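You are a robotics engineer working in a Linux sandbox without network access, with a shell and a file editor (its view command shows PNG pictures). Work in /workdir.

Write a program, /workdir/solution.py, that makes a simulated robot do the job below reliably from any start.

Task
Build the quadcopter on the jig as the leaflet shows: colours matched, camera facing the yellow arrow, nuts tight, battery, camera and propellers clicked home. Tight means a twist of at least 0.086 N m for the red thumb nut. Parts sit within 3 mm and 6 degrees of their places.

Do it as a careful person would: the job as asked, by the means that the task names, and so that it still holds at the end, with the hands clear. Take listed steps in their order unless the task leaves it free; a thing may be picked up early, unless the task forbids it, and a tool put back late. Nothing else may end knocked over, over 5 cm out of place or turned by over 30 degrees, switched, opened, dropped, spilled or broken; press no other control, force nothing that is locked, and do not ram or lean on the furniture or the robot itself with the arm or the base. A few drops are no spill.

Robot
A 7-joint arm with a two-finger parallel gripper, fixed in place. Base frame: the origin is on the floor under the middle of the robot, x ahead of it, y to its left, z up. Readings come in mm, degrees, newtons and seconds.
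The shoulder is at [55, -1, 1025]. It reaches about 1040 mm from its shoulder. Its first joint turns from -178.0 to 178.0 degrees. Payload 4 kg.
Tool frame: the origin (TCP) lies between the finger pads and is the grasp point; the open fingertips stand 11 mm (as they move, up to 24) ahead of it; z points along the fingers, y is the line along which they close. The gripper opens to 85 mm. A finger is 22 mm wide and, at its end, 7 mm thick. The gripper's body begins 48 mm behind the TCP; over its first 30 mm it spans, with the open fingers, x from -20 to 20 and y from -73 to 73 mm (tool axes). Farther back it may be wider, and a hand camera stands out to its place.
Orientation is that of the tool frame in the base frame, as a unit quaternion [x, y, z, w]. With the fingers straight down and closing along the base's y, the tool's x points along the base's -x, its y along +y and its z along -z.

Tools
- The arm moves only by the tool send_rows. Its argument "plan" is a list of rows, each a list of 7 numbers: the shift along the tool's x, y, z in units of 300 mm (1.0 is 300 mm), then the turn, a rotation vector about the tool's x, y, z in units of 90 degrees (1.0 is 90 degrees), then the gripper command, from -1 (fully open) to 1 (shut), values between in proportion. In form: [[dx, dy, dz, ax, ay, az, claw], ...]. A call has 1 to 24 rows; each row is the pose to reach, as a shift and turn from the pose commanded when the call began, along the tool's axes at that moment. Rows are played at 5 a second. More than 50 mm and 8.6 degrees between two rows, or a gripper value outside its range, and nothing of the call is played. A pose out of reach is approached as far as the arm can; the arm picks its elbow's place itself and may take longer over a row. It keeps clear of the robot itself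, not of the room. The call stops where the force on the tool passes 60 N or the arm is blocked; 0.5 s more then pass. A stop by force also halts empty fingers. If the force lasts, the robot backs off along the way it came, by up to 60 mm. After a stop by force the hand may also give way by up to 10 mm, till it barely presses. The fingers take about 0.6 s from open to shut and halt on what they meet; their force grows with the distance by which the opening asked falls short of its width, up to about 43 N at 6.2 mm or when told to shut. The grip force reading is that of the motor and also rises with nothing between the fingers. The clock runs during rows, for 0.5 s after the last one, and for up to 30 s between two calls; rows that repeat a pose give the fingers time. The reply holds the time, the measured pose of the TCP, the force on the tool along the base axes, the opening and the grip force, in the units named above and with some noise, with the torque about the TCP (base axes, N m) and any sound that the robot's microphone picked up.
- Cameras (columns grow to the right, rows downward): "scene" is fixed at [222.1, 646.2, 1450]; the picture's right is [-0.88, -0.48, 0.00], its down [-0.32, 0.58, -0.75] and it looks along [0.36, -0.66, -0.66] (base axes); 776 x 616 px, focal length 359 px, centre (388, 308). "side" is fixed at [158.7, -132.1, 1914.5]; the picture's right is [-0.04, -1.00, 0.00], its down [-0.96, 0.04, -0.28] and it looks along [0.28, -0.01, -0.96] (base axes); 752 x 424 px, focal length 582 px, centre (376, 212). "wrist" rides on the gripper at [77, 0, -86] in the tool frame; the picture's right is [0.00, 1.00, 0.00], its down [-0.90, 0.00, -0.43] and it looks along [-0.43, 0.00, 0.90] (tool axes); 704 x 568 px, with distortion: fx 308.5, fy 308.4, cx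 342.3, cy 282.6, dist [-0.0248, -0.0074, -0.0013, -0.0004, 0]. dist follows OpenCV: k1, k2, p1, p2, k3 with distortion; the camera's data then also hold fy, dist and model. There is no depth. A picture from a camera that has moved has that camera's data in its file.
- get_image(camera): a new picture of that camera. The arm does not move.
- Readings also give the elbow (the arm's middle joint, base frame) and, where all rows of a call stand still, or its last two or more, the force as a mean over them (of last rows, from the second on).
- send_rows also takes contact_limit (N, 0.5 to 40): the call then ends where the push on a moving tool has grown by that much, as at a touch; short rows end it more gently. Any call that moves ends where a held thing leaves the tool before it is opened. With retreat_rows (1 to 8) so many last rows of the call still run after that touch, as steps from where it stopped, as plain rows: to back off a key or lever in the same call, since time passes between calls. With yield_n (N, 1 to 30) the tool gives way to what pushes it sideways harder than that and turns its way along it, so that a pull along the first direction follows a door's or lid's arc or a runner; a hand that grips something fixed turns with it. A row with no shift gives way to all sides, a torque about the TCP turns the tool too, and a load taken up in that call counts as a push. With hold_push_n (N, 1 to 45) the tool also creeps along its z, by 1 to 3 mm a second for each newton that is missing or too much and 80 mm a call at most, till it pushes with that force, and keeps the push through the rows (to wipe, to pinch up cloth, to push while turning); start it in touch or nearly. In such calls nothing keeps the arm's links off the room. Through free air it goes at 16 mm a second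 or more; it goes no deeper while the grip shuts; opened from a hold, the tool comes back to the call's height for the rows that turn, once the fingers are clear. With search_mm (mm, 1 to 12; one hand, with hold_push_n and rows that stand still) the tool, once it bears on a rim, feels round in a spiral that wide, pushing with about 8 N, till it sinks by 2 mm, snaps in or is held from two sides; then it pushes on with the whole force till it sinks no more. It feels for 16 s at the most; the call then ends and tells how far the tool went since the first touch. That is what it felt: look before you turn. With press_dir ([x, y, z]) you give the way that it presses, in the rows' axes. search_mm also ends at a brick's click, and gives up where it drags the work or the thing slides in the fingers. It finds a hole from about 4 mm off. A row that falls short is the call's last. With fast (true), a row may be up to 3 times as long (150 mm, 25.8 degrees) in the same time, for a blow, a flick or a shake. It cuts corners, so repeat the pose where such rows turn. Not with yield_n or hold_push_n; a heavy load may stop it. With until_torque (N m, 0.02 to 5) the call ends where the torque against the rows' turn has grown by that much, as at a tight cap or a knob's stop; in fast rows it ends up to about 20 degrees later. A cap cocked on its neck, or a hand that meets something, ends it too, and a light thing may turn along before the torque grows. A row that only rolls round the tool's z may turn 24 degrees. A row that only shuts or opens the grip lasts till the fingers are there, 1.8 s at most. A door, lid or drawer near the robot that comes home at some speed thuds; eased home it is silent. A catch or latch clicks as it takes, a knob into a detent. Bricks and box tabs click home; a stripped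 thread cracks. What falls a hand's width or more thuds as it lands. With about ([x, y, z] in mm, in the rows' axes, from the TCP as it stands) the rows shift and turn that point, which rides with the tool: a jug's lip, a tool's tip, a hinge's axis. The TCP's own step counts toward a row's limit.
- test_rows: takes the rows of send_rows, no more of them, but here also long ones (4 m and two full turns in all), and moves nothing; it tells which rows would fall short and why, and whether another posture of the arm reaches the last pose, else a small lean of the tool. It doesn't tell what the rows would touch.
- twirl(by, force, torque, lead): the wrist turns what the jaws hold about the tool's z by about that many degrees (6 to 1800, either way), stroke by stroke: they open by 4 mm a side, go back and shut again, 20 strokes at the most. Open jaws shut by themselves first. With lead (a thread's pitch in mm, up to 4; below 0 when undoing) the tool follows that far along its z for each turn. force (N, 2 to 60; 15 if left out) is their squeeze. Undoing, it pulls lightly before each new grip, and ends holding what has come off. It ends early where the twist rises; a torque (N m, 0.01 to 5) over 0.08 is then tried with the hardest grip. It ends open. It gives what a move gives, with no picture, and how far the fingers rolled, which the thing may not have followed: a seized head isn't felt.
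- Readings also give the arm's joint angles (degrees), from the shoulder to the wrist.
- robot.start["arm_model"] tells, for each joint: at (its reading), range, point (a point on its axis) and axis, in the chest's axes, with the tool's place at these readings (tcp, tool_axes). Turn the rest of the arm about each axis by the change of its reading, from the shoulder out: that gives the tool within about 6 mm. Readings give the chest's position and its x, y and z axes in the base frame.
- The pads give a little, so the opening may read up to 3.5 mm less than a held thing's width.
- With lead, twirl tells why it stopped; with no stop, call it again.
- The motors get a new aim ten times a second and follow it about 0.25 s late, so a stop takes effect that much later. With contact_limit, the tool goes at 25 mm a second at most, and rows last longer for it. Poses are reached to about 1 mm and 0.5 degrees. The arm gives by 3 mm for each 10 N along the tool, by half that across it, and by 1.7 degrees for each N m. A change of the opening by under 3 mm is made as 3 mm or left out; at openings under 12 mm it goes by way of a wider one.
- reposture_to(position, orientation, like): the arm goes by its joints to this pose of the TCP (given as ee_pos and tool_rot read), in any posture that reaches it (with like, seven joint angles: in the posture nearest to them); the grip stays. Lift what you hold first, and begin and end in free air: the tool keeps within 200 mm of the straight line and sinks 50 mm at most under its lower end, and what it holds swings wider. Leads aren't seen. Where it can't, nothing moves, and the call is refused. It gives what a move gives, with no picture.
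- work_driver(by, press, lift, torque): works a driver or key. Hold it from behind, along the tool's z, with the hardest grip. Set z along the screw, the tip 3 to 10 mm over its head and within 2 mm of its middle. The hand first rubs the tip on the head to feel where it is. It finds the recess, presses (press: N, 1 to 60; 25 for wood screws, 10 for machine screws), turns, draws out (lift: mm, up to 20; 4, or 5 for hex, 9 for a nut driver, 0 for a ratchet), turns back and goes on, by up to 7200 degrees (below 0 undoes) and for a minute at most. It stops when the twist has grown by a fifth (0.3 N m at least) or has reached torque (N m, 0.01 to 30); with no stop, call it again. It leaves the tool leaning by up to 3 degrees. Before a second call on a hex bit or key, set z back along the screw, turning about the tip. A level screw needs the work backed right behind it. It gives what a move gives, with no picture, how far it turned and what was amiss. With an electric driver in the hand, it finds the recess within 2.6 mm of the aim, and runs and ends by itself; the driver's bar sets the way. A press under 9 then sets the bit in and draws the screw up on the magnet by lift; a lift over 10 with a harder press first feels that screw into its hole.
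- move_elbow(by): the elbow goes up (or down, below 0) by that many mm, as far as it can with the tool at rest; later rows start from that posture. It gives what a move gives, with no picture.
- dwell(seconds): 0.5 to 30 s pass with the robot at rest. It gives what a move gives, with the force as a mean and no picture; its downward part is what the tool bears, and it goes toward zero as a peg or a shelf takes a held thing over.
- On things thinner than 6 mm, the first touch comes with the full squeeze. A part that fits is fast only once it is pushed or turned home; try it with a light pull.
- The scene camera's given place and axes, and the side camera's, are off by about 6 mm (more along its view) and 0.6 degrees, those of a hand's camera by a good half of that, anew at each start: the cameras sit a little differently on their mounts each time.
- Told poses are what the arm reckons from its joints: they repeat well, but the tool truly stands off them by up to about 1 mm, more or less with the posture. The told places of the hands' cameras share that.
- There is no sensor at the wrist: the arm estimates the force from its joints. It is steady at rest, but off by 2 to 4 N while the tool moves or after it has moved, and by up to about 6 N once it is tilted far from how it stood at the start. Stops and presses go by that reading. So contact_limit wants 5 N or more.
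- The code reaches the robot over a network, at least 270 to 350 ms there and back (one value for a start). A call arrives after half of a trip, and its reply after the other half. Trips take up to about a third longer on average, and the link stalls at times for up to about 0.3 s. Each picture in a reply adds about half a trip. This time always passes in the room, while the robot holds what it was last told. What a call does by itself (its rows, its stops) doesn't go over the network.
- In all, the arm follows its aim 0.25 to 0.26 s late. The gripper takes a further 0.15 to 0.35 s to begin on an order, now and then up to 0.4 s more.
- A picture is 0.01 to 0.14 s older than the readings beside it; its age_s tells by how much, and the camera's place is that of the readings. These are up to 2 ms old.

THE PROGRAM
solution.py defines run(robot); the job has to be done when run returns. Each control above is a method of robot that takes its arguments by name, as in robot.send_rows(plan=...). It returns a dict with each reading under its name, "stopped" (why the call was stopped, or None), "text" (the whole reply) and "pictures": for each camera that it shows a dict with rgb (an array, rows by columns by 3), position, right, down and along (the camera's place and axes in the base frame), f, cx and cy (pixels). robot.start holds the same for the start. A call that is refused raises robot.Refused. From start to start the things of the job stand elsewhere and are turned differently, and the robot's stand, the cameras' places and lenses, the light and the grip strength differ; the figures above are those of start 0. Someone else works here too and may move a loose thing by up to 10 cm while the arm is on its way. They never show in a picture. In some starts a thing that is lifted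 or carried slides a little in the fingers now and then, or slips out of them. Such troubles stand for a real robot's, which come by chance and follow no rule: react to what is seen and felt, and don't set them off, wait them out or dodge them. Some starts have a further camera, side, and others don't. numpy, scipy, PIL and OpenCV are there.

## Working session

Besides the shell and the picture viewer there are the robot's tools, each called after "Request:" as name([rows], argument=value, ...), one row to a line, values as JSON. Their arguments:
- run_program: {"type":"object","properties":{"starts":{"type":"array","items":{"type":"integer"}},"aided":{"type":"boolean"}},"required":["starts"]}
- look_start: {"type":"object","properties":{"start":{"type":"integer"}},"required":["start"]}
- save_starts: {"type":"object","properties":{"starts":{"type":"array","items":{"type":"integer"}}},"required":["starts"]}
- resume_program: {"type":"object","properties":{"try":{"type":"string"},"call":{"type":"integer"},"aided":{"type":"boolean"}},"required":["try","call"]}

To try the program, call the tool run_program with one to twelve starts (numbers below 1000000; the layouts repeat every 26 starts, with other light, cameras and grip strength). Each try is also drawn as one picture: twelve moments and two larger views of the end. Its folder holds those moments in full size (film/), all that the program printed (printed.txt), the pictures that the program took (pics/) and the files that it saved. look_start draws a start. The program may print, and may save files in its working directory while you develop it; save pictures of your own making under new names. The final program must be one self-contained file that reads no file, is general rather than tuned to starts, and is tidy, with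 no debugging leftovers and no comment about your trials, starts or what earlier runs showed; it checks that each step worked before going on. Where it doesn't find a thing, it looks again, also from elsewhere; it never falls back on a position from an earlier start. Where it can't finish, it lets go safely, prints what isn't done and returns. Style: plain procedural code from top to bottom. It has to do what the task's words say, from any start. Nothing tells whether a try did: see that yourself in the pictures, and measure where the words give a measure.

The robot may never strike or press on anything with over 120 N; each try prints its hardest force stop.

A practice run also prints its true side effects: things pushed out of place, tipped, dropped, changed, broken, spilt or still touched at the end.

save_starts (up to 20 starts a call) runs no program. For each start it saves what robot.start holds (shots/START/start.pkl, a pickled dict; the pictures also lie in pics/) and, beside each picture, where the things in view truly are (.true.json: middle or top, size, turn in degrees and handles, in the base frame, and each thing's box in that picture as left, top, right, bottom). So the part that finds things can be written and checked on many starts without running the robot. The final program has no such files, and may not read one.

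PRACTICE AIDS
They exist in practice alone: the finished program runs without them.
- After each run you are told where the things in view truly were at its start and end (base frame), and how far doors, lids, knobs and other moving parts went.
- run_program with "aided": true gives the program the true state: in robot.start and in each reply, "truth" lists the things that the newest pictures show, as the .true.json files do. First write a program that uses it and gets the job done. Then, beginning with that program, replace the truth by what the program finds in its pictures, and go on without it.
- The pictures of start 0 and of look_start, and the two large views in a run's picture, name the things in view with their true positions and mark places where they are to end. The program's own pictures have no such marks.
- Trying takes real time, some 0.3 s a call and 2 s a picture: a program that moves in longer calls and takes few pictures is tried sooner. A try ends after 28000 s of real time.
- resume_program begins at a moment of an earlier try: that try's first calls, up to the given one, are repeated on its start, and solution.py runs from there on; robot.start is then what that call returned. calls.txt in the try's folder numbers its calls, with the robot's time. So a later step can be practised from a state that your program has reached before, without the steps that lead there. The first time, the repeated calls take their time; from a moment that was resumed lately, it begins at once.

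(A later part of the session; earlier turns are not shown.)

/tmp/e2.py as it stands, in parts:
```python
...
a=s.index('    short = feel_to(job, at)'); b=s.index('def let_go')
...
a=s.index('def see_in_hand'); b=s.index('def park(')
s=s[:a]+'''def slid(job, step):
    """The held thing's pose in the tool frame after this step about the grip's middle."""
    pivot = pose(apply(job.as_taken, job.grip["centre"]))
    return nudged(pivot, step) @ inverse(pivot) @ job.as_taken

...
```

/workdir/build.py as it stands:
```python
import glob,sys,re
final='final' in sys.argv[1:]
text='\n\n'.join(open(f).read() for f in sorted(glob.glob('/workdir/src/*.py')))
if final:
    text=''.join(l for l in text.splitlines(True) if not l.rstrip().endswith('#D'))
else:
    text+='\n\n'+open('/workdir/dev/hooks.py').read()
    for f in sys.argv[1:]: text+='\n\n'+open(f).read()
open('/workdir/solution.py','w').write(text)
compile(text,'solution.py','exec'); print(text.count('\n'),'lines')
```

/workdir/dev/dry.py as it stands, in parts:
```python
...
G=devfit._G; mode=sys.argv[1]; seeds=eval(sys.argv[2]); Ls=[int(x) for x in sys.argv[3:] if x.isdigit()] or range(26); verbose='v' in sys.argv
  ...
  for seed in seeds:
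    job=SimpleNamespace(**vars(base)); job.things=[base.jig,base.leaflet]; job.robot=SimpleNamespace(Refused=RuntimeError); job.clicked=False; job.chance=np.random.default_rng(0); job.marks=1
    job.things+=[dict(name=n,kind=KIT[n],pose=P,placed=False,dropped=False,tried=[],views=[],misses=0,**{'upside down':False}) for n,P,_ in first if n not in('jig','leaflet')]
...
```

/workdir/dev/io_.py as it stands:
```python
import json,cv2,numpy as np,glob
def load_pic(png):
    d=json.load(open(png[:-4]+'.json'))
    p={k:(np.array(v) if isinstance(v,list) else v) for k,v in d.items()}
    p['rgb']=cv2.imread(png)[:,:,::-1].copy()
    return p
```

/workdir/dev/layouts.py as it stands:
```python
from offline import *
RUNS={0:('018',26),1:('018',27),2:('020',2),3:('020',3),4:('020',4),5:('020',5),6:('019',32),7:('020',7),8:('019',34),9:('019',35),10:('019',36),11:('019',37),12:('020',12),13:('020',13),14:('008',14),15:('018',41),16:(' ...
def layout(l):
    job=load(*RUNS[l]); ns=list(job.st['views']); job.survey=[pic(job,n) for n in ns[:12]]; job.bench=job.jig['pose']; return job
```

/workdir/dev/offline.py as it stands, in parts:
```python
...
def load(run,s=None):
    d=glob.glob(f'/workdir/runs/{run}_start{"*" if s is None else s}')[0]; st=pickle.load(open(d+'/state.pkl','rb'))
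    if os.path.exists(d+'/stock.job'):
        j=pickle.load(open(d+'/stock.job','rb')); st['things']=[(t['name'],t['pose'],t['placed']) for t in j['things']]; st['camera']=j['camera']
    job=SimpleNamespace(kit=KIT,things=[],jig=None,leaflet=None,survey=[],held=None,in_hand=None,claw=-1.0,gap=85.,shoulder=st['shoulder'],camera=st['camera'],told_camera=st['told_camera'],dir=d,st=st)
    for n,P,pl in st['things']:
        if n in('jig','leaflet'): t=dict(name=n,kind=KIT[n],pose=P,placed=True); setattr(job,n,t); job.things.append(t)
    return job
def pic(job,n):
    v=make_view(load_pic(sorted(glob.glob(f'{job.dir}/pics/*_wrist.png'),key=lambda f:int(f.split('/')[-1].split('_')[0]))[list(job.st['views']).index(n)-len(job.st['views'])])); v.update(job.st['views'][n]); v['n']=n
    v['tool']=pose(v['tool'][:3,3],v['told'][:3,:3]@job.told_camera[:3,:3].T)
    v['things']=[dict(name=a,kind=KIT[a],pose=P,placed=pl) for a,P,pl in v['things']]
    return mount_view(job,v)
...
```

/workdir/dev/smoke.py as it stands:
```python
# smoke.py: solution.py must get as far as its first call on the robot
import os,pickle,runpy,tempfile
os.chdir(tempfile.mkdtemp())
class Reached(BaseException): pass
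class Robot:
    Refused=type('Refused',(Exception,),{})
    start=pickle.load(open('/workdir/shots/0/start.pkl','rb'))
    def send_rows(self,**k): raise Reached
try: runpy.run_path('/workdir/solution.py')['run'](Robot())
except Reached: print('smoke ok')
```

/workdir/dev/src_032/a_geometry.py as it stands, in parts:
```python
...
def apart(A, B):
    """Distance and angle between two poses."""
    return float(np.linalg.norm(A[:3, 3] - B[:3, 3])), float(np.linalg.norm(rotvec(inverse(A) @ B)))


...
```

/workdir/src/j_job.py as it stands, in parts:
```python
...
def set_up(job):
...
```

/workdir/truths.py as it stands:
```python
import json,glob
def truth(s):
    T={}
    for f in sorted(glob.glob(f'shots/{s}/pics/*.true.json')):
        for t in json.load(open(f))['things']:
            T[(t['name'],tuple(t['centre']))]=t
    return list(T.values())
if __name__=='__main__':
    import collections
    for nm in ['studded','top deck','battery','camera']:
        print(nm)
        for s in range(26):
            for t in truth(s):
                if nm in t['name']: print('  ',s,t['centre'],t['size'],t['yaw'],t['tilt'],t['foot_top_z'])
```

```bash
cd /workdir && sed -i 's/job.clicked=False; job.chance/job.clicked=job.lost=False; job.chance/' dev/dry.py && cat > dev/t_g.py <<'EOF'
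# replays the set-up of recorded runs through the present code
from offline import *
import devfit,sys,time; G=devfit._G
from multiprocessing import Pool
def one(a):
    run,s=a; job=load(run,s); ns=list(job.st['views']); out=[]; J0,L0=job.jig['pose'],job.leaflet['pose']
    first=next(v['things'] for v in job.st['views'].values() if len(v['things'])>3)
    job.jig=job.leaflet=None; job.things=[]; job.camera=job.told_camera; job.robot=SimpleNamespace(Refused=RuntimeError)
    sv=[pic(job,n) for n in ns[:12]]; cal=[pic(job,n) for n in ns[12:18] if not job.st['views'][n]['things'] and apart(job.st['views'][n]['tool'],J0)[0]<200]
    notes=[]; G['log']=lambda *a: notes.append(a); G['survey']=lambda *a: sv; G['look_from']=lambda *a: cal; G['inspect']=lambda job,t: out.append('INSPECT '+t['name']+str(t['pose'][:3,3].round()))
    t0=time.time(); set_up(job)
    su=[round(n[2],2) for n in notes if n[0]=='stock']; c=[n for n in notes if n[0]=='calibration'][0]
    far=[(t['name'],round(d,1)) for t in job.things[2:] for d in [min([np.linalg.norm((t['pose']-P)[:3,3]) for n,P,_ in first if n==t['name'] and P is not None]+[999]) if t['pose'] is not None else 9999] if d>4]
    return f"{s} cal {len(cal)} {c[1]:.2f} jig {np.round(apart(job.jig['pose'],J0),1)} leaf {np.round(apart(job.leaflet['pose'],L0),1)} stock {min(su)} {np.mean(su):.2f} {far} {out} {time.time()-t0:.0f}s"
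with Pool(2) as p:
    for o in p.imap(one,[(a.split(':')[0],int(a.split(':')[1])) for a in sys.argv[1:]]): print(o,flush=True)
EOF
OMP_NUM_THREADS=1 timeout 575 python dev/t_g.py $(ls -d runs/03[12]_start* | sed 's/runs.//;s/_start/:/')
```

```text
156 cal 5 0.85 jig [0.1 0. ] leaf [0.5 0.1] stock 0.79 0.91 [] [] 99s
159 cal 6 0.86 jig [0.  0.1] leaf [3.3 1.3] stock 0.64 0.85 [] [] 88s
160 cal 5 0.90 jig [0.1 0.1] leaf [0.2 0. ] stock 0.71 0.90 [] [] 95s
167 cal 6 0.89 jig [0. 0.] leaf [0.3 0.1] stock 0.69 0.89 [] [] 88s
169 cal 5 0.90 jig [0.1 0.1] leaf [2.7 0.3] stock 0.64 0.93 [] [] 99s
171 cal 5 0.85 jig [0.1 0.2] leaf [1.  0.1] stock 0.75 0.90 [] [] 97s
173 cal 6 0.72 jig [0. 0.] leaf [0.6 0.3] stock 0.63 0.83 [] [] 87s
175 cal 6 0.88 jig [0.2 0.5] leaf [1.9 0.2] stock 0.75 0.89 [('green propeller', np.float64(5.0)), ('orange propeller', np.float64(7.9)), ('orange propeller', np.float64(4.9)), ('green arm', np.float64(5.5)), ('orange arm', np.float64(7.6))] [] 87s
176 cal 5 0.88 jig [0.1 0.1] leaf [4.3 1.6] stock 0.66 0.88 [] [] 92s
177 cal 6 0.90 jig [0.1 0.2] leaf [8.6 2.4] stock 0.73 0.91 [] [] 92s
179 cal 5 0.90 jig [0.1 0.1] leaf [0.2 0.1] stock 0.71 0.89 [] [] 92s
180 cal 6 0.85 jig [0.2 0. ] leaf [0.4 0.1] stock 0.66 0.88 [] [] 91s
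```

```bash
cd /workdir && pgrep -af "python" | head; diff -r src dev/src_032 | grep -c '^[<>]'; OMP_NUM_THREADS=1 timeout 560 python dev/t_g.py 032:172 032:166 032:168 032:158 032:170 032:164
```

```text
47
172 cal 6 0.84 jig [0.1 0.1] leaf [0.6 0. ] stock 0.23 0.82 [('battery', 999)] ['INSPECT battery[452. 753. 754.]'] 83s
166 cal 5 0.90 jig [0.1 0.4] leaf [1.7 0.1] stock 0.62 0.91 [('green arm', np.float64(5.3)), ('orange arm', np.float64(5.4))] [] 94s
168 cal 5 0.86 jig [0.1 0.5] leaf [0.5 0.8] stock 0.67 0.92 [('green propeller', np.float64(4.7)), ('green propeller', np.float64(4.4)), ('orange propeller', np.float64(6.0)), ('orange propeller', np.float64(6.9))] [] 95s
158 cal 6 0.90 jig [0.1 0.2] leaf [5.8 3.5] stock 0.69 0.89 [] [] 85s
170 cal 5 0.86 jig [0.1 0.2] leaf [5.8 2.7] stock 0.67 0.89 [] [] 81s
164 cal 6 0.87 jig [0.1 0.1] leaf [0.3 0.2] stock 0.66 0.89 [] [] 81s
```

```bash
cd /workdir && timeout 500 python dev/dry.py plain "[0]" 12 16 10 22 25 2>&1 | cut -c1-200; python build.py && python dev/smoke.py && cp solution.py dev/solution_033.py
```

```text
12 0 ok 37s can 30 leaf 27 bend 10 aside ['nut'] {'the nut was in the way': 1}
16 0 ok 27s can 30 leaf 14 bend 20 aside ['nut', 'camera', 'camera'] {'the nut was in the way': 1}
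10 0 ok 33s can 30 leaf 14 bend 12 aside [] 
22 0 ok 17s can 30 leaf 14 bend 16 aside [] 
25 0 ok 30s can 30 leaf 13 bend 9 aside ['camera'] 
1885 lines
smoke ok
```

Request:
run_program(starts=[194,198,192,178,181,201,197,206,186,191,187,184])

```text
start 194: the program ran to its end; ended at 1853 s after 682 calls; force stops 0; side effects: none; picture: runs/033_start194/film.png
truly, at the start (base frame, mm): studded bottom plate middle [323.0, -379.0, 760.0], turned -171.0 degrees; green motor arm middle [316.0, 16.0, 758.0], turned 92.0 degrees; orange motor arm middle [591.0, 211.0, 758.0], turned -153.0 degrees; green motor arm middle [636.0, 108.0, 758.0], turned -174.0 degrees; orange motor arm middle [395.0, -95.0, 758.0], turned -8.0 degrees; top deck middle [536.0, -407.0, 763.0], turned -82.0 degrees; red thumb nut middle [409.0, 51.0, 747.0], turned 40.0 degrees; red thumb nut middle [298.0, -160.0, 747.0], turned -109.0 degrees; red thumb nut middle [515.0, -185.0, 756.0], turned -3.0 degrees; red thumb nut middle [494.0, -8.0, 747.0], turned -101.0 degrees; blue flight battery middle [535.0, -62.0, 753.0], turned -78.0 degrees; white nose camera middle [491.0, 203.0, 750.0], turned -2.0 degrees; green two-blade propeller middle [310.0, -567.0, 764.0], turned -95.0 degrees; orange two-blade propeller middle [368.0, -575.0, 764.0], turned -102.0 degrees; green two-blade propeller middle [482.0, -593.0, 764.0], turned -97.0 degrees; orange two-blade propeller middle [425.0, -584.0, 764.0], turned -104.0 degrees
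truly, at the end (base frame, mm): studded bottom plate middle [460.0, -245.0, 770.0], turned -90.0 degrees; green motor arm middle [407.0, -192.0, 781.0], turned 134.0 degrees; orange motor arm middle [514.0, -192.0, 781.0], turned 45.0 degrees; green motor arm middle [514.0, -300.0, 781.0], turned -45.0 degrees; orange motor arm middle [407.0, -298.0, 781.0], turned -136.0 degrees; top deck middle [461.0, -246.0, 774.0], turned -90.0 degrees; red thumb nut middle [491.0, -216.0, 778.0], turned 4.0 degrees; red thumb nut middle [431.0, -215.0, 778.0], turned 6.0 degrees; red thumb nut middle [430.0, -275.0, 778.0], turned -85.0 degrees; red thumb nut middle [490.0, -276.0, 778.0], turned -177.0 degrees; blue flight battery middle [473.0, -246.0, 785.0], turned -90.0 degrees; white nose camera middle [402.0, -246.0, 786.0], turned -90.0 degrees; green two-blade propeller middle [545.0, -331.0, 791.0], turned -47.0 degrees; orange two-blade propeller middle [545.0, -161.0, 791.0], turned 47.0 degrees; green two-blade propeller middle [377.0, -161.0, 791.0], turned -47.0 degrees; orange two-blade propeller middle [375.0, -329.0, 791.0], turned -135.0 degrees
Trying again: the nut was in the way
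Trying again: the orange arm has slid in the fingers
Trying again: the camera slipped out of the fingers
The quadcopter is built.

start 198: the program ran to its end; ended at 1731 s after 617 calls; force stops 0; side effects: none; picture: runs/033_start198/film.png
truly, at the start (base frame, mm): studded bottom plate middle [553.0, 128.0, 764.0], turned -4.0 degrees; green motor arm middle [266.0, 382.0, 758.0], turned -24.0 degrees; orange motor arm middle [421.0, 482.0, 758.0], turned 111.0 degrees; green motor arm middle [144.0, 610.0, 758.0], turned -137.0 degrees; orange motor arm middle [300.0, 472.0, 758.0], turned 135.0 degrees; top deck middle [732.0, 300.0, 763.0], turned -30.0 degrees; red thumb nut middle [388.0, 586.0, 747.0], turned 80.0 degrees; red thumb nut middle [568.0, 567.0, 747.0], turned -155.0 degrees; red thumb nut middle [272.0, 691.0, 747.0], turned 151.0 degrees; red thumb nut middle [496.0, 256.0, 756.0], turned 6.0 degrees; blue flight battery middle [464.0, 766.0, 753.0], turned -126.0 degrees; white nose camera middle [330.0, 744.0, 750.0], turned 132.0 degrees; green two-blade propeller middle [704.0, -13.0, 764.0], turned -35.0 degrees; orange two-blade propeller middle [740.0, 32.0, 764.0], turned -42.0 degrees; green two-blade propeller middle [814.0, 122.0, 764.0], turned -37.0 degrees; orange two-blade propeller middle [777.0, 77.0, 764.0], turned -44.0 degrees
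truly, at the end (base frame, mm): studded bottom plate middle [534.0, 329.0, 770.0], turned 135.0 degrees; green motor arm middle [458.0, 329.0, 781.0], turned 179.0 degrees; orange motor arm middle [534.0, 254.0, 781.0], turned -90.0 degrees; green motor arm middle [611.0, 329.0, 781.0], turned 0.0 degrees; orange motor arm middle [534.0, 405.0, 781.0], turned 90.0 degrees; top deck middle [534.0, 329.0, 774.0], turned -45.0 degrees; red thumb nut middle [577.0, 329.0, 778.0], turned 31.0 degrees; red thumb nut middle [534.0, 287.0, 778.0], turned 94.0 degrees; red thumb nut middle [534.0, 372.0, 778.0], turned 94.0 degrees; red thumb nut middle [492.0, 329.0, 778.0], turned -105.0 degrees; blue flight battery middle [543.0, 338.0, 785.0], turned 135.0 degrees; white nose camera middle [492.0, 288.0, 786.0], turned -45.0 degrees; green two-blade propeller middle [655.0, 329.0, 791.0], turned -1.0 degrees; orange two-blade propeller middle [534.0, 449.0, 791.0], turned 92.0 degrees; green two-blade propeller middle [414.0, 330.0, 791.0], turned -1.0 degrees; orange two-blade propeller middle [534.0, 210.0, 791.0], turned 92.0 degrees
The quadcopter is built.

start 192: the program ran to its end; ended at 1735 s after 605 calls; force stops 0; side effects: none; picture: runs/033_start192/film.png
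truly, at the start (base frame, mm): studded bottom plate middle [364.0, -371.0, 763.0], turned -170.0 degrees; green motor arm middle [315.0, 27.0, 758.0], turned 95.0 degrees; orange motor arm middle [632.0, -280.0, 758.0], turned 106.0 degrees; green motor arm middle [424.0, 31.0, 758.0], turned -63.0 degrees; orange motor arm middle [516.0, 66.0, 758.0], turned 82.0 degrees; top deck middle [631.0, -527.0, 746.0], turned 174.0 degrees; red thumb nut middle [304.0, -151.0, 747.0], turned -160.0 degrees; red thumb nut middle [507.0, 318.0, 747.0], turned 120.0 degrees; red thumb nut middle [575.0, 119.0, 747.0], turned 179.0 degrees; red thumb nut middle [388.0, 226.0, 755.0], turned -153.0 degrees; blue flight battery middle [740.0, 77.0, 753.0], turned 57.0 degrees; white nose camera middle [649.0, -166.0, 750.0], turned 158.0 degrees; green two-blade propeller middle [347.0, -538.0, 764.0], turned -82.0 degrees; orange two-blade propeller middle [405.0, -534.0, 764.0], turned -89.0 degrees; green two-blade propeller middle [520.0, -525.0, 764.0], turned -84.0 degrees; orange two-blade propeller middle [463.0, -529.0, 764.0], turned -91.0 degrees
truly, at the end (base frame, mm): studded bottom plate middle [460.0, -195.0, 770.0], turned -91.0 degrees; green motor arm middle [514.0, -249.0, 781.0], turned -45.0 degrees; orange motor arm middle [407.0, -248.0, 781.0], turned -135.0 degrees; green motor arm middle [407.0, -141.0, 781.0], turned 135.0 degrees; orange motor arm middle [514.0, -142.0, 781.0], turned 45.0 degrees; top deck middle [461.0, -196.0, 774.0], turned -90.0 degrees; red thumb nut middle [431.0, -165.0, 778.0], turned 139.0 degrees; red thumb nut middle [491.0, -165.0, 778.0], turned 53.0 degrees; red thumb nut middle [430.0, -225.0, 778.0], turned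 39.0 degrees; red thumb nut middle [490.0, -225.0, 778.0], turned 98.0 degrees; blue flight battery middle [473.0, -196.0, 785.0], turned 90.0 degrees; white nose camera middle [401.0, -195.0, 786.0], turned -90.0 degrees; green two-blade propeller middle [545.0, -281.0, 791.0], turned -46.0 degrees; orange two-blade propeller middle [546.0, -111.0, 791.0], turned 46.0 degrees; green two-blade propeller middle [376.0, -110.0, 791.0], turned -46.0 degrees; orange two-blade propeller middle [376.0, -279.0, 791.0], turned 47.0 degrees
Trying again: the nut slipped out of the fingers
The quadcopter is built.

start 178: the program ran to its end; ended at 1891 s after 702 calls; force stops 0; side effects: none; picture: runs/033_start178/film.png
truly, at the start (base frame, mm): studded bottom plate middle [464.0, 116.0, 763.0], turned -52.0 degrees; green motor arm middle [265.0, 351.0, 758.0], turned 128.0 degrees; orange motor arm middle [77.0, 639.0, 758.0], turned -6.0 degrees; green motor arm middle [569.0, 474.0, 758.0], turned 150.0 degrees; orange motor arm middle [357.0, 490.0, 758.0], turned -78.0 degrees; top deck middle [836.0, 195.0, 746.0], turned -133.0 degrees; red thumb nut middle [210.0, 684.0, 747.0], turned -120.0 degrees; red thumb nut middle [259.0, 469.0, 747.0], turned -33.0 degrees; red thumb nut middle [432.0, 653.0, 747.0], turned 141.0 degrees; red thumb nut middle [283.0, 674.0, 747.0], turned -173.0 degrees; blue flight battery middle [347.0, 643.0, 753.0], turned 46.0 degrees; white nose camera middle [214.0, 518.0, 750.0], turned -117.0 degrees; green two-blade propeller middle [632.0, 13.0, 764.0], turned -78.0 degrees; orange two-blade propeller middle [690.0, 21.0, 764.0], turned -85.0 degrees; green two-blade propeller middle [805.0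, 38.0, 764.0], turned -80.0 degrees; orange two-blade propeller middle [747.0, 30.0, 764.0], turned -87.0 degrees
truly, at the end (base frame, mm): studded bottom plate middle [463.0, 329.0, 770.0], turned -45.0 degrees; green motor arm middle [540.0, 329.0, 781.0], turned 0.0 degrees; orange motor arm middle [464.0, 405.0, 781.0], turned 90.0 degrees; green motor arm middle [388.0, 329.0, 781.0], turned -180.0 degrees; orange motor arm middle [463.0, 254.0, 781.0], turned -90.0 degrees; top deck middle [464.0, 329.0, 774.0], turned -46.0 degrees; red thumb nut middle [464.0, 372.0, 778.0], turned 173.0 degrees; red thumb nut middle [421.0, 330.0, 778.0], turned -140.0 degrees; red thumb nut middle [463.0, 287.0, 778.0], turned -177.0 degrees; red thumb nut middle [506.0, 329.0, 778.0], turned -73.0 degrees; blue flight battery middle [472.0, 338.0, 785.0], turned -45.0 degrees; white nose camera middle [421.0, 288.0, 786.0], turned -45.0 degrees; green two-blade propeller middle [344.0, 329.0, 791.0], turned -1.0 degrees; orange two-blade propeller middle [463.0, 210.0, 791.0], turned 91.0 degrees; green two-blade propeller middle [584.0, 329.0, 791.0], turned 1.0 degrees; orange two-blade propeller middle [464.0, 449.0, 791.0], turned -89.0 degrees
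Trying again: the orange arm has slid in the fingers
Trying again: the nut slipped out of the fingers
Trying again: the nut slipped out of the fingers
The quadcopter is built.

start 181: the program ran to its end; ended at 1656 s after 594 calls; force stops 0; side effects: none; picture: runs/033_start181/film.png
truly, at the start (base frame, mm): studded bottom plate middle [536.0, 93.0, 762.0], turned -157.0 degrees; green motor arm middle [206.0, 305.0, 758.0], turned 144.0 degrees; orange motor arm middle [304.0, 355.0, 758.0], turned -45.0 degrees; green motor arm middle [383.0, 464.0, 758.0], turned 65.0 degrees; orange motor arm middle [347.0, 164.0, 758.0], turned -32.0 degrees; top deck middle [688.0, 167.0, 763.0], turned -40.0 degrees; red thumb nut middle [410.0, 652.0, 747.0], turned 150.0 degrees; red thumb nut middle [356.0, 579.0, 747.0], turned -116.0 degrees; red thumb nut middle [493.0, 546.0, 747.0], turned 167.0 degrees; red thumb nut middle [224.0, 477.0, 755.0], turned 15.0 degrees; blue flight battery middle [316.0, 610.0, 753.0], turned 142.0 degrees; white nose camera middle [546.0, 601.0, 750.0], turned 17.0 degrees; green two-blade propeller middle [712.0, -117.0, 764.0], turned -14.0 degrees; orange two-blade propeller middle [729.0, -62.0, 764.0], turned -21.0 degrees; green two-blade propeller middle [764.0, 48.0, 764.0], turned -16.0 degrees; orange two-blade propeller middle [747.0, -7.0, 764.0], turned -23.0 degrees
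truly, at the end (base frame, mm): studded bottom plate middle [463.0, 259.0, 770.0], turned 135.0 degrees; green motor arm middle [540.0, 258.0, 781.0], turned 0.0 degrees; orange motor arm middle [463.0, 334.0, 781.0], turned 90.0 degrees; green motor arm middle [388.0, 259.0, 781.0], turned 180.0 degrees; orange motor arm middle [463.0, 184.0, 781.0], turned -90.0 degrees; top deck middle [464.0, 259.0, 774.0], turned -45.0 degrees; red thumb nut middle [464.0, 301.0, 778.0], turned 99.0 degrees; red thumb nut middle [506.0, 259.0, 778.0], turned 149.0 degrees; red thumb nut middle [421.0, 259.0, 778.0], turned 72.0 degrees; red thumb nut middle [463.0, 216.0, 778.0], turned -71.0 degrees; blue flight battery middle [472.0, 268.0, 785.0], turned 135.0 degrees; white nose camera middle [422.0, 218.0, 786.0], turned -45.0 degrees; green two-blade propeller middle [584.0, 258.0, 791.0], turned -1.0 degrees; orange two-blade propeller middle [464.0, 378.0, 791.0], turned 91.0 degrees; green two-blade propeller middle [344.0, 259.0, 791.0], turned -1.0 degrees; orange two-blade propeller middle [463.0, 139.0, 791.0], turned 91.0 degrees
The quadcopter is built.

start 201: the program ran to its end; ended at 1644 s after 582 calls; force stops 0; side effects: none; picture: runs/033_start201/film.png
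truly, at the start (base frame, mm): studded bottom plate middle [601.0, 75.0, 761.0], turned 47.0 degrees; green motor arm middle [281.0, 292.0, 758.0], turned 140.0 degrees; orange motor arm middle [440.0, 450.0, 758.0], turned 32.0 degrees; green motor arm middle [574.0, 376.0, 758.0], turned -14.0 degrees; orange motor arm middle [400.0, 97.0, 758.0], turned -48.0 degrees; top deck middle [706.0, 175.0, 760.0], turned 123.0 degrees; red thumb nut middle [341.0, 466.0, 747.0], turned -102.0 degrees; red thumb nut middle [462.0, 570.0, 747.0], turned -171.0 degrees; red thumb nut middle [213.0, 391.0, 747.0], turned 119.0 degrees; red thumb nut middle [446.0, 301.0, 756.0], turned -111.0 degrees; blue flight battery middle [662.0, 305.0, 753.0], turned 10.0 degrees; white nose camera middle [331.0, 639.0, 750.0], turned -22.0 degrees; green two-blade propeller middle [673.0, -95.0, 764.0], turned -47.0 degrees; orange two-blade propeller middle [718.0, -59.0, 764.0], turned -54.0 degrees; green two-blade propeller middle [808.0, 15.0, 764.0], turned -49.0 degrees; orange two-blade propeller middle [763.0, -22.0, 764.0], turned -56.0 degrees
truly, at the end (base frame, mm): studded bottom plate middle [499.0, 223.0, 770.0], turned 135.0 degrees; green motor arm middle [575.0, 223.0, 781.0], turned 0.0 degrees; orange motor arm middle [499.0, 298.0, 781.0], turned 90.0 degrees; green motor arm middle [424.0, 223.0, 781.0], turned -179.0 degrees; orange motor arm middle [498.0, 148.0, 781.0], turned -90.0 degrees; top deck middle [500.0, 224.0, 774.0], turned -45.0 degrees; red thumb nut middle [499.0, 181.0, 778.0], turned 143.0 degrees; red thumb nut middle [499.0, 266.0, 778.0], turned 120.0 degrees; red thumb nut middle [541.0, 223.0, 778.0], turned 41.0 degrees;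 red thumb nut middle [456.0, 224.0, 778.0], turned 166.0 degrees; blue flight battery middle [508.0, 232.0, 785.0], turned -45.0 degrees; white nose camera middle [457.0, 182.0, 786.0], turned -45.0 degrees; green two-blade propeller middle [379.0, 222.0, 791.0], turned -1.0 degrees; orange two-blade propeller middle [499.0, 104.0, 791.0], turned 91.0 degrees; green two-blade propeller middle [619.0, 223.0, 791.0], turned -1.0 degrees; orange two-blade propeller middle [499.0, 343.0, 791.0], turned 92.0 degrees
The quadcopter is built.

start 197: the program ran to its end; ended at 1798 s after 649 calls; force stops 0; side effects: none; picture: runs/033_start197/film.png
truly, at the start (base frame, mm): studded bottom plate middle [449.0, -194.0, 766.0], turned 1.0 degrees; green motor arm middle [596.0, 169.0, 758.0], turned 77.0 degrees; orange motor arm middle [538.0, 380.0, 758.0], turned -73.0 degrees; green motor arm middle [504.0, 173.0, 758.0], turned 70.0 degrees; orange motor arm middle [319.0, 161.0, 758.0], turned 66.0 degrees; top deck middle [316.0, -70.0, 752.0], turned -165.0 degrees; red thumb nut middle [717.0, 321.0, 747.0], turned 161.0 degrees; red thumb nut middle [289.0, 246.0, 747.0], turned -154.0 degrees; red thumb nut middle [531.0, 7.0, 756.0], turned 35.0 degrees; red thumb nut middle [397.0, 115.0, 747.0], turned -171.0 degrees; blue flight battery middle [753.0, 152.0, 753.0], turned 8.0 degrees; white nose camera middle [535.0, 280.0, 750.0], turned 167.0 degrees; green two-blade propeller middle [362.0, -435.0, 764.0], turned -71.0 degrees; orange two-blade propeller middle [418.0, -419.0, 764.0], turned -78.0 degrees; green two-blade propeller middle [530.0, -389.0, 764.0], turned -73.0 degrees; orange two-blade propeller middle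 [474.0, -404.0, 764.0], turned -80.0 degrees
truly, at the end (base frame, mm): studded bottom plate middle [460.0, -45.0, 770.0], turned 90.0 degrees; green motor arm middle [514.0, -99.0, 781.0], turned -45.0 degrees; orange motor arm middle [514.0, 8.0, 781.0], turned 45.0 degrees; green motor arm middle [407.0, 8.0, 781.0], turned 134.0 degrees; orange motor arm middle [406.0, -98.0, 781.0], turned -135.0 degrees; top deck middle [461.0, -45.0, 774.0], turned -90.0 degrees; red thumb nut middle [490.0, -76.0, 778.0], turned 125.0 degrees; red thumb nut middle [491.0, -16.0, 778.0], turned 160.0 degrees; red thumb nut middle [430.0, -75.0, 778.0], turned -84.0 degrees; red thumb nut middle [431.0, -15.0, 778.0], turned 69.0 degrees; blue flight battery middle [473.0, -46.0, 785.0], turned -90.0 degrees; white nose camera middle [402.0, -45.0, 786.0], turned -91.0 degrees; green two-blade propeller middle [546.0, -131.0, 791.0], turned -46.0 degrees; orange two-blade propeller middle [545.0, 39.0, 791.0], turned 47.0 degrees; green two-blade propeller middle [376.0, 39.0, 791.0], turned -47.0 degrees; orange two-blade propeller middle [375.0, -130.0, 791.0], turned 46.0 degrees
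Trying again: the nut was in the way
The quadcopter is built.

start 206: the program ran to its end; ended at 1683 s after 600 calls; force stops 0; side effects: none; picture: runs/033_start206/film.png
truly, at the start (base frame, mm): studded bottom plate middle [586.0, 67.0, 764.0], turned 90.0 degrees; green motor arm middle [246.0, 325.0, 758.0], turned 129.0 degrees; orange motor arm middle [588.0, 461.0, 758.0], turned 87.0 degrees; green motor arm middle [496.0, 659.0, 758.0], turned 38.0 degrees; orange motor arm middle [345.0, 391.0, 758.0], turned 105.0 degrees; top deck middle [713.0, 236.0, 757.0], turned -114.0 degrees; red thumb nut middle [172.0, 584.0, 747.0], turned -107.0 degrees; red thumb nut middle [282.0, 513.0, 747.0], turned 83.0 degrees; red thumb nut middle [119.0, 633.0, 747.0], turned 158.0 degrees; red thumb nut middle [438.0, 429.0, 748.0], turned 43.0 degrees; blue flight battery middle [415.0, 487.0, 753.0], turned -106.0 degrees; white nose camera middle [397.0, 616.0, 750.0], turned 35.0 degrees; green two-blade propeller middle [739.0, -44.0, 764.0], turned -35.0 degrees; orange two-blade propeller middle [776.0, 1.0, 764.0], turned -42.0 degrees; green two-blade propeller middle [848.0, 92.0, 764.0], turned -37.0 degrees; orange two-blade propeller middle [812.0, 46.0, 764.0], turned -44.0 degrees
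truly, at the end (base frame, mm): studded bottom plate middle [499.0, 294.0, 770.0], turned 135.0 degrees; green motor arm middle [424.0, 294.0, 781.0], turned 180.0 degrees; orange motor arm middle [499.0, 369.0, 781.0], turned 90.0 degrees; green motor arm middle [575.0, 294.0, 781.0], turned 0.0 degrees; orange motor arm middle [498.0, 218.0, 781.0], turned -90.0 degrees; top deck middle [499.0, 294.0, 774.0], turned -45.0 degrees; red thumb nut middle [541.0, 294.0, 778.0], turned -164.0 degrees; red thumb nut middle [499.0, 251.0, 778.0], turned -62.0 degrees; red thumb nut middle [499.0, 336.0, 778.0], turned 75.0 degrees; red thumb nut middle [456.0, 294.0, 778.0], turned 143.0 degrees; blue flight battery middle [508.0, 303.0, 785.0], turned -45.0 degrees; white nose camera middle [458.0, 252.0, 786.0], turned -45.0 degrees; green two-blade propeller middle [619.0, 294.0, 791.0], turned -2.0 degrees; orange two-blade propeller middle [499.0, 414.0, 791.0], turned 92.0 degrees; green two-blade propeller middle [380.0, 294.0, 791.0], turned -1.0 degrees; orange two-blade propeller middle [498.0, 174.0, 791.0], turned 91.0 degrees
The quadcopter is built.

start 186: the program ran to its end; ended at 1675 s after 576 calls; force stops 0; side effects: none; picture: runs/033_start186/film.png
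truly, at the start (base frame, mm): studded bottom plate middle [393.0, -379.0, 763.0], turned 159.0 degrees; green motor arm middle [300.0, -197.0, 758.0], turned 117.0 degrees; orange motor arm middle [737.0, 198.0, 758.0], turned -142.0 degrees; green motor arm middle [566.0, 32.0, 758.0], turned 114.0 degrees; orange motor arm middle [445.0, 96.0, 758.0], turned 36.0 degrees; top deck middle [587.0, -419.0, 761.0], turned 178.0 degrees; red thumb nut middle [353.0, 15.0, 747.0], turned -88.0 degrees; red thumb nut middle [444.0, 23.0, 747.0], turned 8.0 degrees; red thumb nut middle [308.0, -30.0, 747.0], turned 2.0 degrees; red thumb nut middle [345.0, 280.0, 747.0], turned -169.0 degrees; blue flight battery middle [638.0, -274.0, 753.0], turned -56.0 degrees; white nose camera middle [638.0, 103.0, 750.0], turned -116.0 degrees; green two-blade propeller middle [373.0, -555.0, 764.0], turned -103.0 degrees; orange two-blade propeller middle [429.0, -573.0, 764.0], turned -110.0 degrees; green two-blade propeller middle [540.0, -607.0, 764.0], turned -105.0 degrees; orange two-blade propeller middle [484.0, -590.0, 764.0], turned -112.0 degrees
truly, at the end (base frame, mm): studded bottom plate middle [460.0, -195.0, 770.0], turned -91.0 degrees; green motor arm middle [407.0, -142.0, 781.0], turned 136.0 degrees; orange motor arm middle [514.0, -142.0, 781.0], turned 45.0 degrees; green motor arm middle [514.0, -249.0, 781.0], turned -45.0 degrees; orange motor arm middle [407.0, -248.0, 781.0], turned -134.0 degrees; top deck middle [461.0, -195.0, 774.0], turned -91.0 degrees; red thumb nut middle [490.0, -225.0, 778.0], turned -159.0 degrees; red thumb nut middle [431.0, -165.0, 778.0], turned -81.0 degrees; red thumb nut middle [430.0, -225.0, 778.0],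 turned -124.0 degrees; red thumb nut middle [491.0, -165.0, 778.0], turned 112.0 degrees; blue flight battery middle [473.0, -195.0, 785.0], turned -90.0 degrees; white nose camera middle [402.0, -195.0, 786.0], turned -89.0 degrees; green two-blade propeller middle [376.0, -111.0, 791.0], turned -45.0 degrees; orange two-blade propeller middle [376.0, -280.0, 791.0], turned 47.0 degrees; green two-blade propeller middle [546.0, -280.0, 791.0], turned -45.0 degrees; orange two-blade propeller middle [545.0, -111.0, 791.0], turned 46.0 degrees
The quadcopter is built.

start 191: the program ran to its end; ended at 1722 s after 610 calls; force stops 0; side effects: none; picture: runs/033_start191/film.png
truly, at the start (base frame, mm): studded bottom plate middle [565.0, 53.0, 764.0], turned -138.0 degrees; green motor arm middle [135.0, 426.0, 758.0], turned -43.0 degrees; orange motor arm middle [485.0, 609.0, 758.0], turned 22.0 degrees; green motor arm middle [528.0, 494.0, 758.0], turned -74.0 degrees; orange motor arm middle [218.0, 573.0, 758.0], turned -134.0 degrees; top deck middle [719.0, 171.0, 759.0], turned 36.0 degrees; red thumb nut middle [367.0, 211.0, 747.0], turned 141.0 degrees; red thumb nut middle [302.0, 423.0, 747.0], turned -179.0 degrees; red thumb nut middle [346.0, 599.0, 747.0], turned -114.0 degrees; red thumb nut middle [263.0, 392.0, 747.0], turned 58.0 degrees; blue flight battery middle [460.0, 408.0, 753.0], turned -166.0 degrees; white nose camera middle [601.0, 415.0, 750.0], turned 87.0 degrees; green two-blade propeller middle [695.0, -51.0, 764.0], turned -55.0 degrees; orange two-blade propeller middle [745.0, -21.0, 764.0], turned -62.0 degrees; green two-blade propeller middle [845.0, 38.0, 764.0], turned -57.0 degrees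; orange two-blade propeller middle [795.0, 9.0, 764.0], turned -64.0 degrees
truly, at the end (base frame, mm): studded bottom plate middle [534.0, 258.0, 770.0], turned -45.0 degrees; green motor arm middle [611.0, 259.0, 781.0], turned 0.0 degrees; orange motor arm middle [534.0, 183.0, 781.0], turned -90.0 degrees; green motor arm middle [459.0, 258.0, 781.0], turned -180.0 degrees; orange motor arm middle [534.0, 335.0, 781.0], turned 90.0 degrees; top deck middle [535.0, 259.0, 774.0], turned -45.0 degrees; red thumb nut middle [492.0, 258.0, 778.0], turned 64.0 degrees; red thumb nut middle [535.0, 216.0, 778.0], turned 46.0 degrees; red thumb nut middle [534.0, 301.0, 778.0], turned -161.0 degrees; red thumb nut middle [577.0, 259.0, 778.0], turned -31.0 degrees; blue flight battery middle [544.0, 267.0, 785.0], turned 135.0 degrees; white nose camera middle [493.0, 217.0, 786.0], turned -45.0 degrees; green two-blade propeller middle [415.0, 258.0, 791.0], turned -1.0 degrees; orange two-blade propeller middle [534.0, 139.0, 791.0], turned 92.0 degrees; green two-blade propeller middle [655.0, 259.0, 791.0], turned 180.0 degrees; orange two-blade propeller middle [534.0, 379.0, 791.0], turned 92.0 degrees
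Trying again: no grip on the green propeller
The quadcopter is built.

start 187: the program ran to its end; ended at 1726 s after 626 calls; force stops 0; side effects: none; picture: runs/033_start187/film.png
truly, at the start (base frame, mm): studded bottom plate middle [541.0, -46.0, 765.0], turned 126.0 degrees; green motor arm middle [244.0, 269.0, 758.0], turned 141.0 degrees; orange motor arm middle [400.0, 352.0, 758.0], turned -82.0 degrees; green motor arm middle [534.0, 441.0, 758.0], turned -51.0 degrees; orange motor arm middle [333.0, 290.0, 758.0], turned 130.0 degrees; top deck middle [762.0, 81.0, 763.0], turned 129.0 degrees; red thumb nut middle [293.0, 563.0, 747.0], turned 67.0 degrees; red thumb nut middle [330.0, 204.0, 747.0], turned 47.0 degrees; red thumb nut middle [193.0, 518.0, 747.0], turned 13.0 degrees; red thumb nut middle [267.0, 360.0, 747.0], turned 109.0 degrees; blue flight battery middle [99.0, 466.0, 753.0], turned 57.0 degrees; white nose camera middle [677.0, 295.0, 750.0], turned 62.0 degrees; green two-blade propeller middle [702.0, -149.0, 764.0], turned -59.0 degrees; orange two-blade propeller middle [754.0, -122.0, 764.0], turned -66.0 degrees; green two-blade propeller middle [857.0, -69.0, 764.0], turned -61.0 degrees; orange two-blade propeller middle [805.0, -96.0, 764.0], turned -68.0 degrees
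truly, at the end (base frame, mm): studded bottom plate middle [534.0, 188.0, 770.0], turned 135.0 degrees; green motor arm middle [611.0, 188.0, 781.0], turned 0.0 degrees; orange motor arm middle [534.0, 113.0, 781.0], turned -90.0 degrees; green motor arm middle [459.0, 188.0, 781.0], turned 180.0 degrees; orange motor arm middle [534.0, 263.0, 781.0], turned 90.0 degrees; top deck middle [535.0, 189.0, 774.0], turned -45.0 degrees; red thumb nut middle [577.0, 187.0, 778.0], turned -15.0 degrees; red thumb nut middle [492.0, 188.0, 778.0], turned -26.0 degrees; red thumb nut middle [535.0, 230.0, 778.0], turned -59.0 degrees; red thumb nut middle [534.0, 145.0, 778.0], turned -33.0 degrees; blue flight battery middle [544.0, 197.0, 785.0], turned -45.0 degrees; white nose camera middle [493.0, 147.0, 786.0], turned -45.0 degrees; green two-blade propeller middle [414.0, 188.0, 791.0], turned -1.0 degrees; orange two-blade propeller middle [534.0, 68.0, 791.0], turned 91.0 degrees; green two-blade propeller middle [655.0, 187.0, 791.0], turned -1.0 degrees; orange two-blade propeller middle [535.0, 307.0, 791.0], turned 92.0 degrees
Trying again: the camera has slid in the fingers
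The quadcopter is built.

start 184: the program ran to its end; ended at 1676 s after 597 calls; force stops 0; side effects: none; picture: runs/033_start184/film.png
truly, at the start (base frame, mm): studded bottom plate middle [561.0, 31.0, 767.0], turned 109.0 degrees; green motor arm middle [442.0, 140.0, 758.0], turned -60.0 degrees; orange motor arm middle [250.0, 348.0, 758.0], turned 161.0 degrees; green motor arm middle [636.0, 343.0, 758.0], turned -42.0 degrees; orange motor arm middle [362.0, 441.0, 758.0], turned -20.0 degrees; top deck middle [710.0, 197.0, 753.0], turned 161.0 degrees; red thumb nut middle [330.0, 636.0, 747.0], turned 109.0 degrees; red thumb nut middle [474.0, 335.0, 756.0], turned -143.0 degrees; red thumb nut middle [316.0, 272.0, 747.0], turned 51.0 degrees; red thumb nut middle [230.0, 592.0, 747.0], turned 69.0 degrees; blue flight battery middle [391.0, 558.0, 753.0], turned 158.0 degrees; white nose camera middle [432.0, 364.0, 750.0], turned 116.0 degrees; green two-blade propeller middle [687.0, -83.0, 764.0], turned -51.0 degrees; orange two-blade propeller middle [735.0, -50.0, 764.0], turned -58.0 degrees; green two-blade propeller middle [830.0, 17.0, 764.0], turned -53.0 degrees; orange two-blade propeller middle [782.0, -16.0, 764.0], turned -60.0 degrees
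truly, at the end (base frame, mm): studded bottom plate middle [534.0, 259.0, 770.0], turned 135.0 degrees; green motor arm middle [610.0, 259.0, 781.0], turned 0.0 degrees; orange motor arm middle [534.0, 334.0, 781.0], turned 90.0 degrees; green motor arm middle [459.0, 259.0, 781.0], turned 180.0 degrees; orange motor arm middle [534.0, 184.0, 781.0], turned -91.0 degrees; top deck middle [535.0, 260.0, 774.0], turned -45.0 degrees; red thumb nut middle [576.0, 259.0, 778.0], turned 14.0 degrees; red thumb nut middle [491.0, 259.0, 778.0], turned 142.0 degrees; red thumb nut middle [534.0, 217.0, 778.0], turned -58.0 degrees; red thumb nut middle [534.0, 301.0, 778.0], turned 16.0 degrees; blue flight battery middle [543.0, 268.0, 785.0], turned 135.0 degrees; white nose camera middle [493.0, 218.0, 786.0], turned -45.0 degrees; green two-blade propeller middle [414.0, 259.0, 791.0], turned -1.0 degrees; orange two-blade propeller middle [533.0, 139.0, 791.0], turned 91.0 degrees; green two-blade propeller middle [655.0, 259.0, 791.0], turned -1.0 degrees; orange two-blade propeller middle [534.0, 379.0, 791.0], turned 92.0 degrees
The quadcopter is built.
```

```bash
cd /workdir
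grep -h "^stock" runs/033_start*/log.txt | awk '{n=$2; i=3; if ($3=="propeller"||$3=="arm"){n=$3;i=4}; print n,$i}' | sort -k1,1 -k2,2n | awk '{a[$1]=a[$1]" "$2} END{for(k in a){print k, substr(a[k],1,60)}}'; grep -h "^twirled" runs/033_start*/log.txt | awk '{print $2, $3}' | sort -n | sed -n '1,3p;46,60p'; for s in 191 194 178 187; do echo == $s; grep -v "^   " runs/033_start$s/log.txt | grep -B5 "TROUBLE" | cut -c1-190; done
```

```text
camera  0.7 0.83 0.83 0.85 0.85 0.87 0.88 0.89 0.89 0.9 0.9 0.92
battery  0.71 0.71 0.81 0.83 0.85 0.88 0.88 0.88 0.89 0.92 0.93 0.98
nut  0.61 0.69 0.76 0.78 0.84 0.84 0.86 0.88 0.88 0.92 0.93 0.94
plate  0.56 0.69 0.7 0.73 0.74 0.76 0.77 0.81 0.87 0.88 0.89 0.92
propeller  0.6 0.74 0.74 0.75 0.78 0.79 0.8 0.81 0.86 0.86 0.86 0.88 0
arm  0.62 0.66 0.69 0.72 0.72 0.72 0.75 0.76 0.77 0.78 0.78 0.79
deck  0.49 0.67 0.67 0.68 0.69 0.7 0.72 0.72 0.75 0.76 0.76 0.76
2131.0 True
2137.0 True
2161.0 True
2206.0 True
2215.0 True
2221.0 True
== 191
follow green arm 0.67 [-1.06  0.56  0.08]
inspect green propeller 0.9 (array([ 0.94, -0.91, -0.37]), array([844.71,  37.58, 764.01]), array([ 0., -0.,  1.]))
plan green propeller 5.28 1474 ((0, 0, 0), 2.5, 13, 10, 8, np.float64(4.0), np.float64(-0.0), 90)
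hover green propeller 0.81 [-0.11  0.14 -0.01 -0.    0.   -0.01] [-0.24  0.33 -0.   -0.    0.    0.02]
grip green propeller 0.9 22.9 14.1 [0.36 0.52 0.96 0.05 0.02 0.11]
TROUBLE no grip on the green propeller 
== 194
grip nut -0.17 18.0 17.4 [ 0.48  0.48 -0.27  0.04  0.11  0.23]
hold nut 0.86 [ 0.14  0.02  0.    0.   -0.   -0.  ] (array([ 0.14,  0.02,  0.  ,  0.  , -0.  , -0.  ]), 0.8636363636363636)
in hand nut 1.0 [-0. -0. -0. -0.  0.  0.]
in hand nut 1.0 [ 0.27 -0.01 -0.41 -0.    0.2   0.  ]
in hand nut 1.0 [ 0.27 -0.01 -0.41 -0.    0.2   0.  ]
TROUBLE the nut was in the way 
--
grip orange arm -0.5 28.1 28 [-0.15  0.53 -0.3  -0.1   0.06 -0.06]
hold orange arm 0.92 [ 0.07  0.04 -0.   -0.    0.    0.06] (array([ 0.08,  0.04, -0.  , -0.  ,  0.  ,  0.06]), 0.9236111111111112)
in hand orange arm 0.3 [-0. -0. -0. -0.  0.  0.]
in hand orange arm 0.8 [ 0.32 -0.01 -0.78 -0.08  2.75  2.69]
in hand orange arm 0.82 [ 0.29 -0.01 -0.74 -0.06  2.73  2.7 ]
TROUBLE the orange arm has slid in the fingers 
--
inspect camera 0.89 (array([ 0.16, -0.6 , -0.75]), array([486.5 , 202.12, 749.93]), array([ 0.14, -0.99,  0.  ]))
plan camera 8.41 1488 ((0, 4.15, 5.1), 2.5, 45, 45, 0, np.float64(5.4), np.float64(0.0), 90)
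hover camera 0.87 [ 0.    0.06  0.07  0.   -0.    0.17] [-0.06  0.2  -0.    0.   -0.    0.23]
grip camera -0.11 28.4 28.3 [ 0.42  0.36  0.13 -0.13  0.04 -0.01]
hold camera 0.53 [-0.25 -0.04 -0.   -0.    0.   -0.05] (array([ 0.74, -0.06,  0.  , -0.  ,  0.  , -0.1 ]), 0.4444444444444444)
TROUBLE the camera slipped out of the fingers 
== 178
grip orange arm 0.3 27.9 28 [-0.48  0.41  0.6   0.01  0.16  0.07]
hold orange arm 0.96 [-0.09  0.   -0.    0.   -0.    0.02] (array([-0.09,  0.  , -0.  ,  0.  , -0.  ,  0.02]), 0.9647887323943662)
in hand orange arm 0.2 [-0. -0. -0.  0. -0.  0.]
in hand orange arm 0.29 [-0.14  0.01 -0.35 -0.01 -2.41 -0.18]
in hand orange arm 0.5 [ 0.05  0.01 -0.6  -0.17 -2.11  2.94]
TROUBLE the orange arm has slid in the fingers 
--
inspect nut 1.0 (array([ 0.12, -0.47, -0.72]), array([282.54, 673.88, 745.99]), array([0., 0., 1.]))
plan nut 0.0 1290 ((0, 0, 2.3), 2.5, 0, 0, 0, np.float64(8.0), np.float64(-0.0), -15)
hover nut 0.82 [ 0.41 -0.08  1.06  0.   -0.   -0.19] [ 0.06 -0.46  0.    0.    0.   -0.03]
grip nut 0.13 16.5 17.4 [ 0.39 -0.24  0.53 -0.07  0.09 -0.2 ]
hold nut 0.81 [-0.02  0.02  0.    0.   -0.   -0.  ] (array([-0.  ,  0.02,  0.  ,  0.  , -0.  , -0.  ]), 0.8095238095238095)
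TROUBLE the nut slipped out of the fingers 
--
inspect nut 0.93 (array([ 0.88,  0.3 , -0.49]), array([370.39, 537.54, 746.15]), array([-0.,  0.,  1.]))
plan nut 0.01 1290 ((0, 0, 2.3), 2.5, 0, 0, 0, np.float64(8.0), np.float64(-0.0), -15)
hover nut 0.78 [-0.3   0.06  0.9  -0.    0.   -0.2 ] [-0.19 -0.24 -0.    0.   -0.   -0.  ]
grip nut -0.27 17.6 17.4 [-0.1   0.44  0.13  0.07 -0.09 -0.16]
hold nut 0.77 [-0.32  0.01 -0.    0.    0.    0.  ] (array([-0.34,  0.01, -0.  ,  0.  ,  0.  ,  0.  ]), 0.7727272727272727)
TROUBLE the nut slipped out of the fingers 
== 187
grip camera -0.89 28.4 28.3 [ 0.35  0.43 -0.47  0.03  0.14 -0.12]
hold camera 0.71 [ 0.13 -0.03  0.   -0.    0.   -0.04] (array([ 0.19, -0.02,  0.  ,  0.  ,  0.  , -0.79]), 0.7547169811320755)
in hand camera 0.19 [-0.  0. -0. -0. -0.  0.]
in hand camera 0.37 [-0.03 -0.01 -0.87  0.02 -3.97 -0.25]
in hand camera 0.37 [-0.03 -0.01 -0.87  0.02 -3.99 -0.26]
TROUBLE the camera has slid in the fingers 
```

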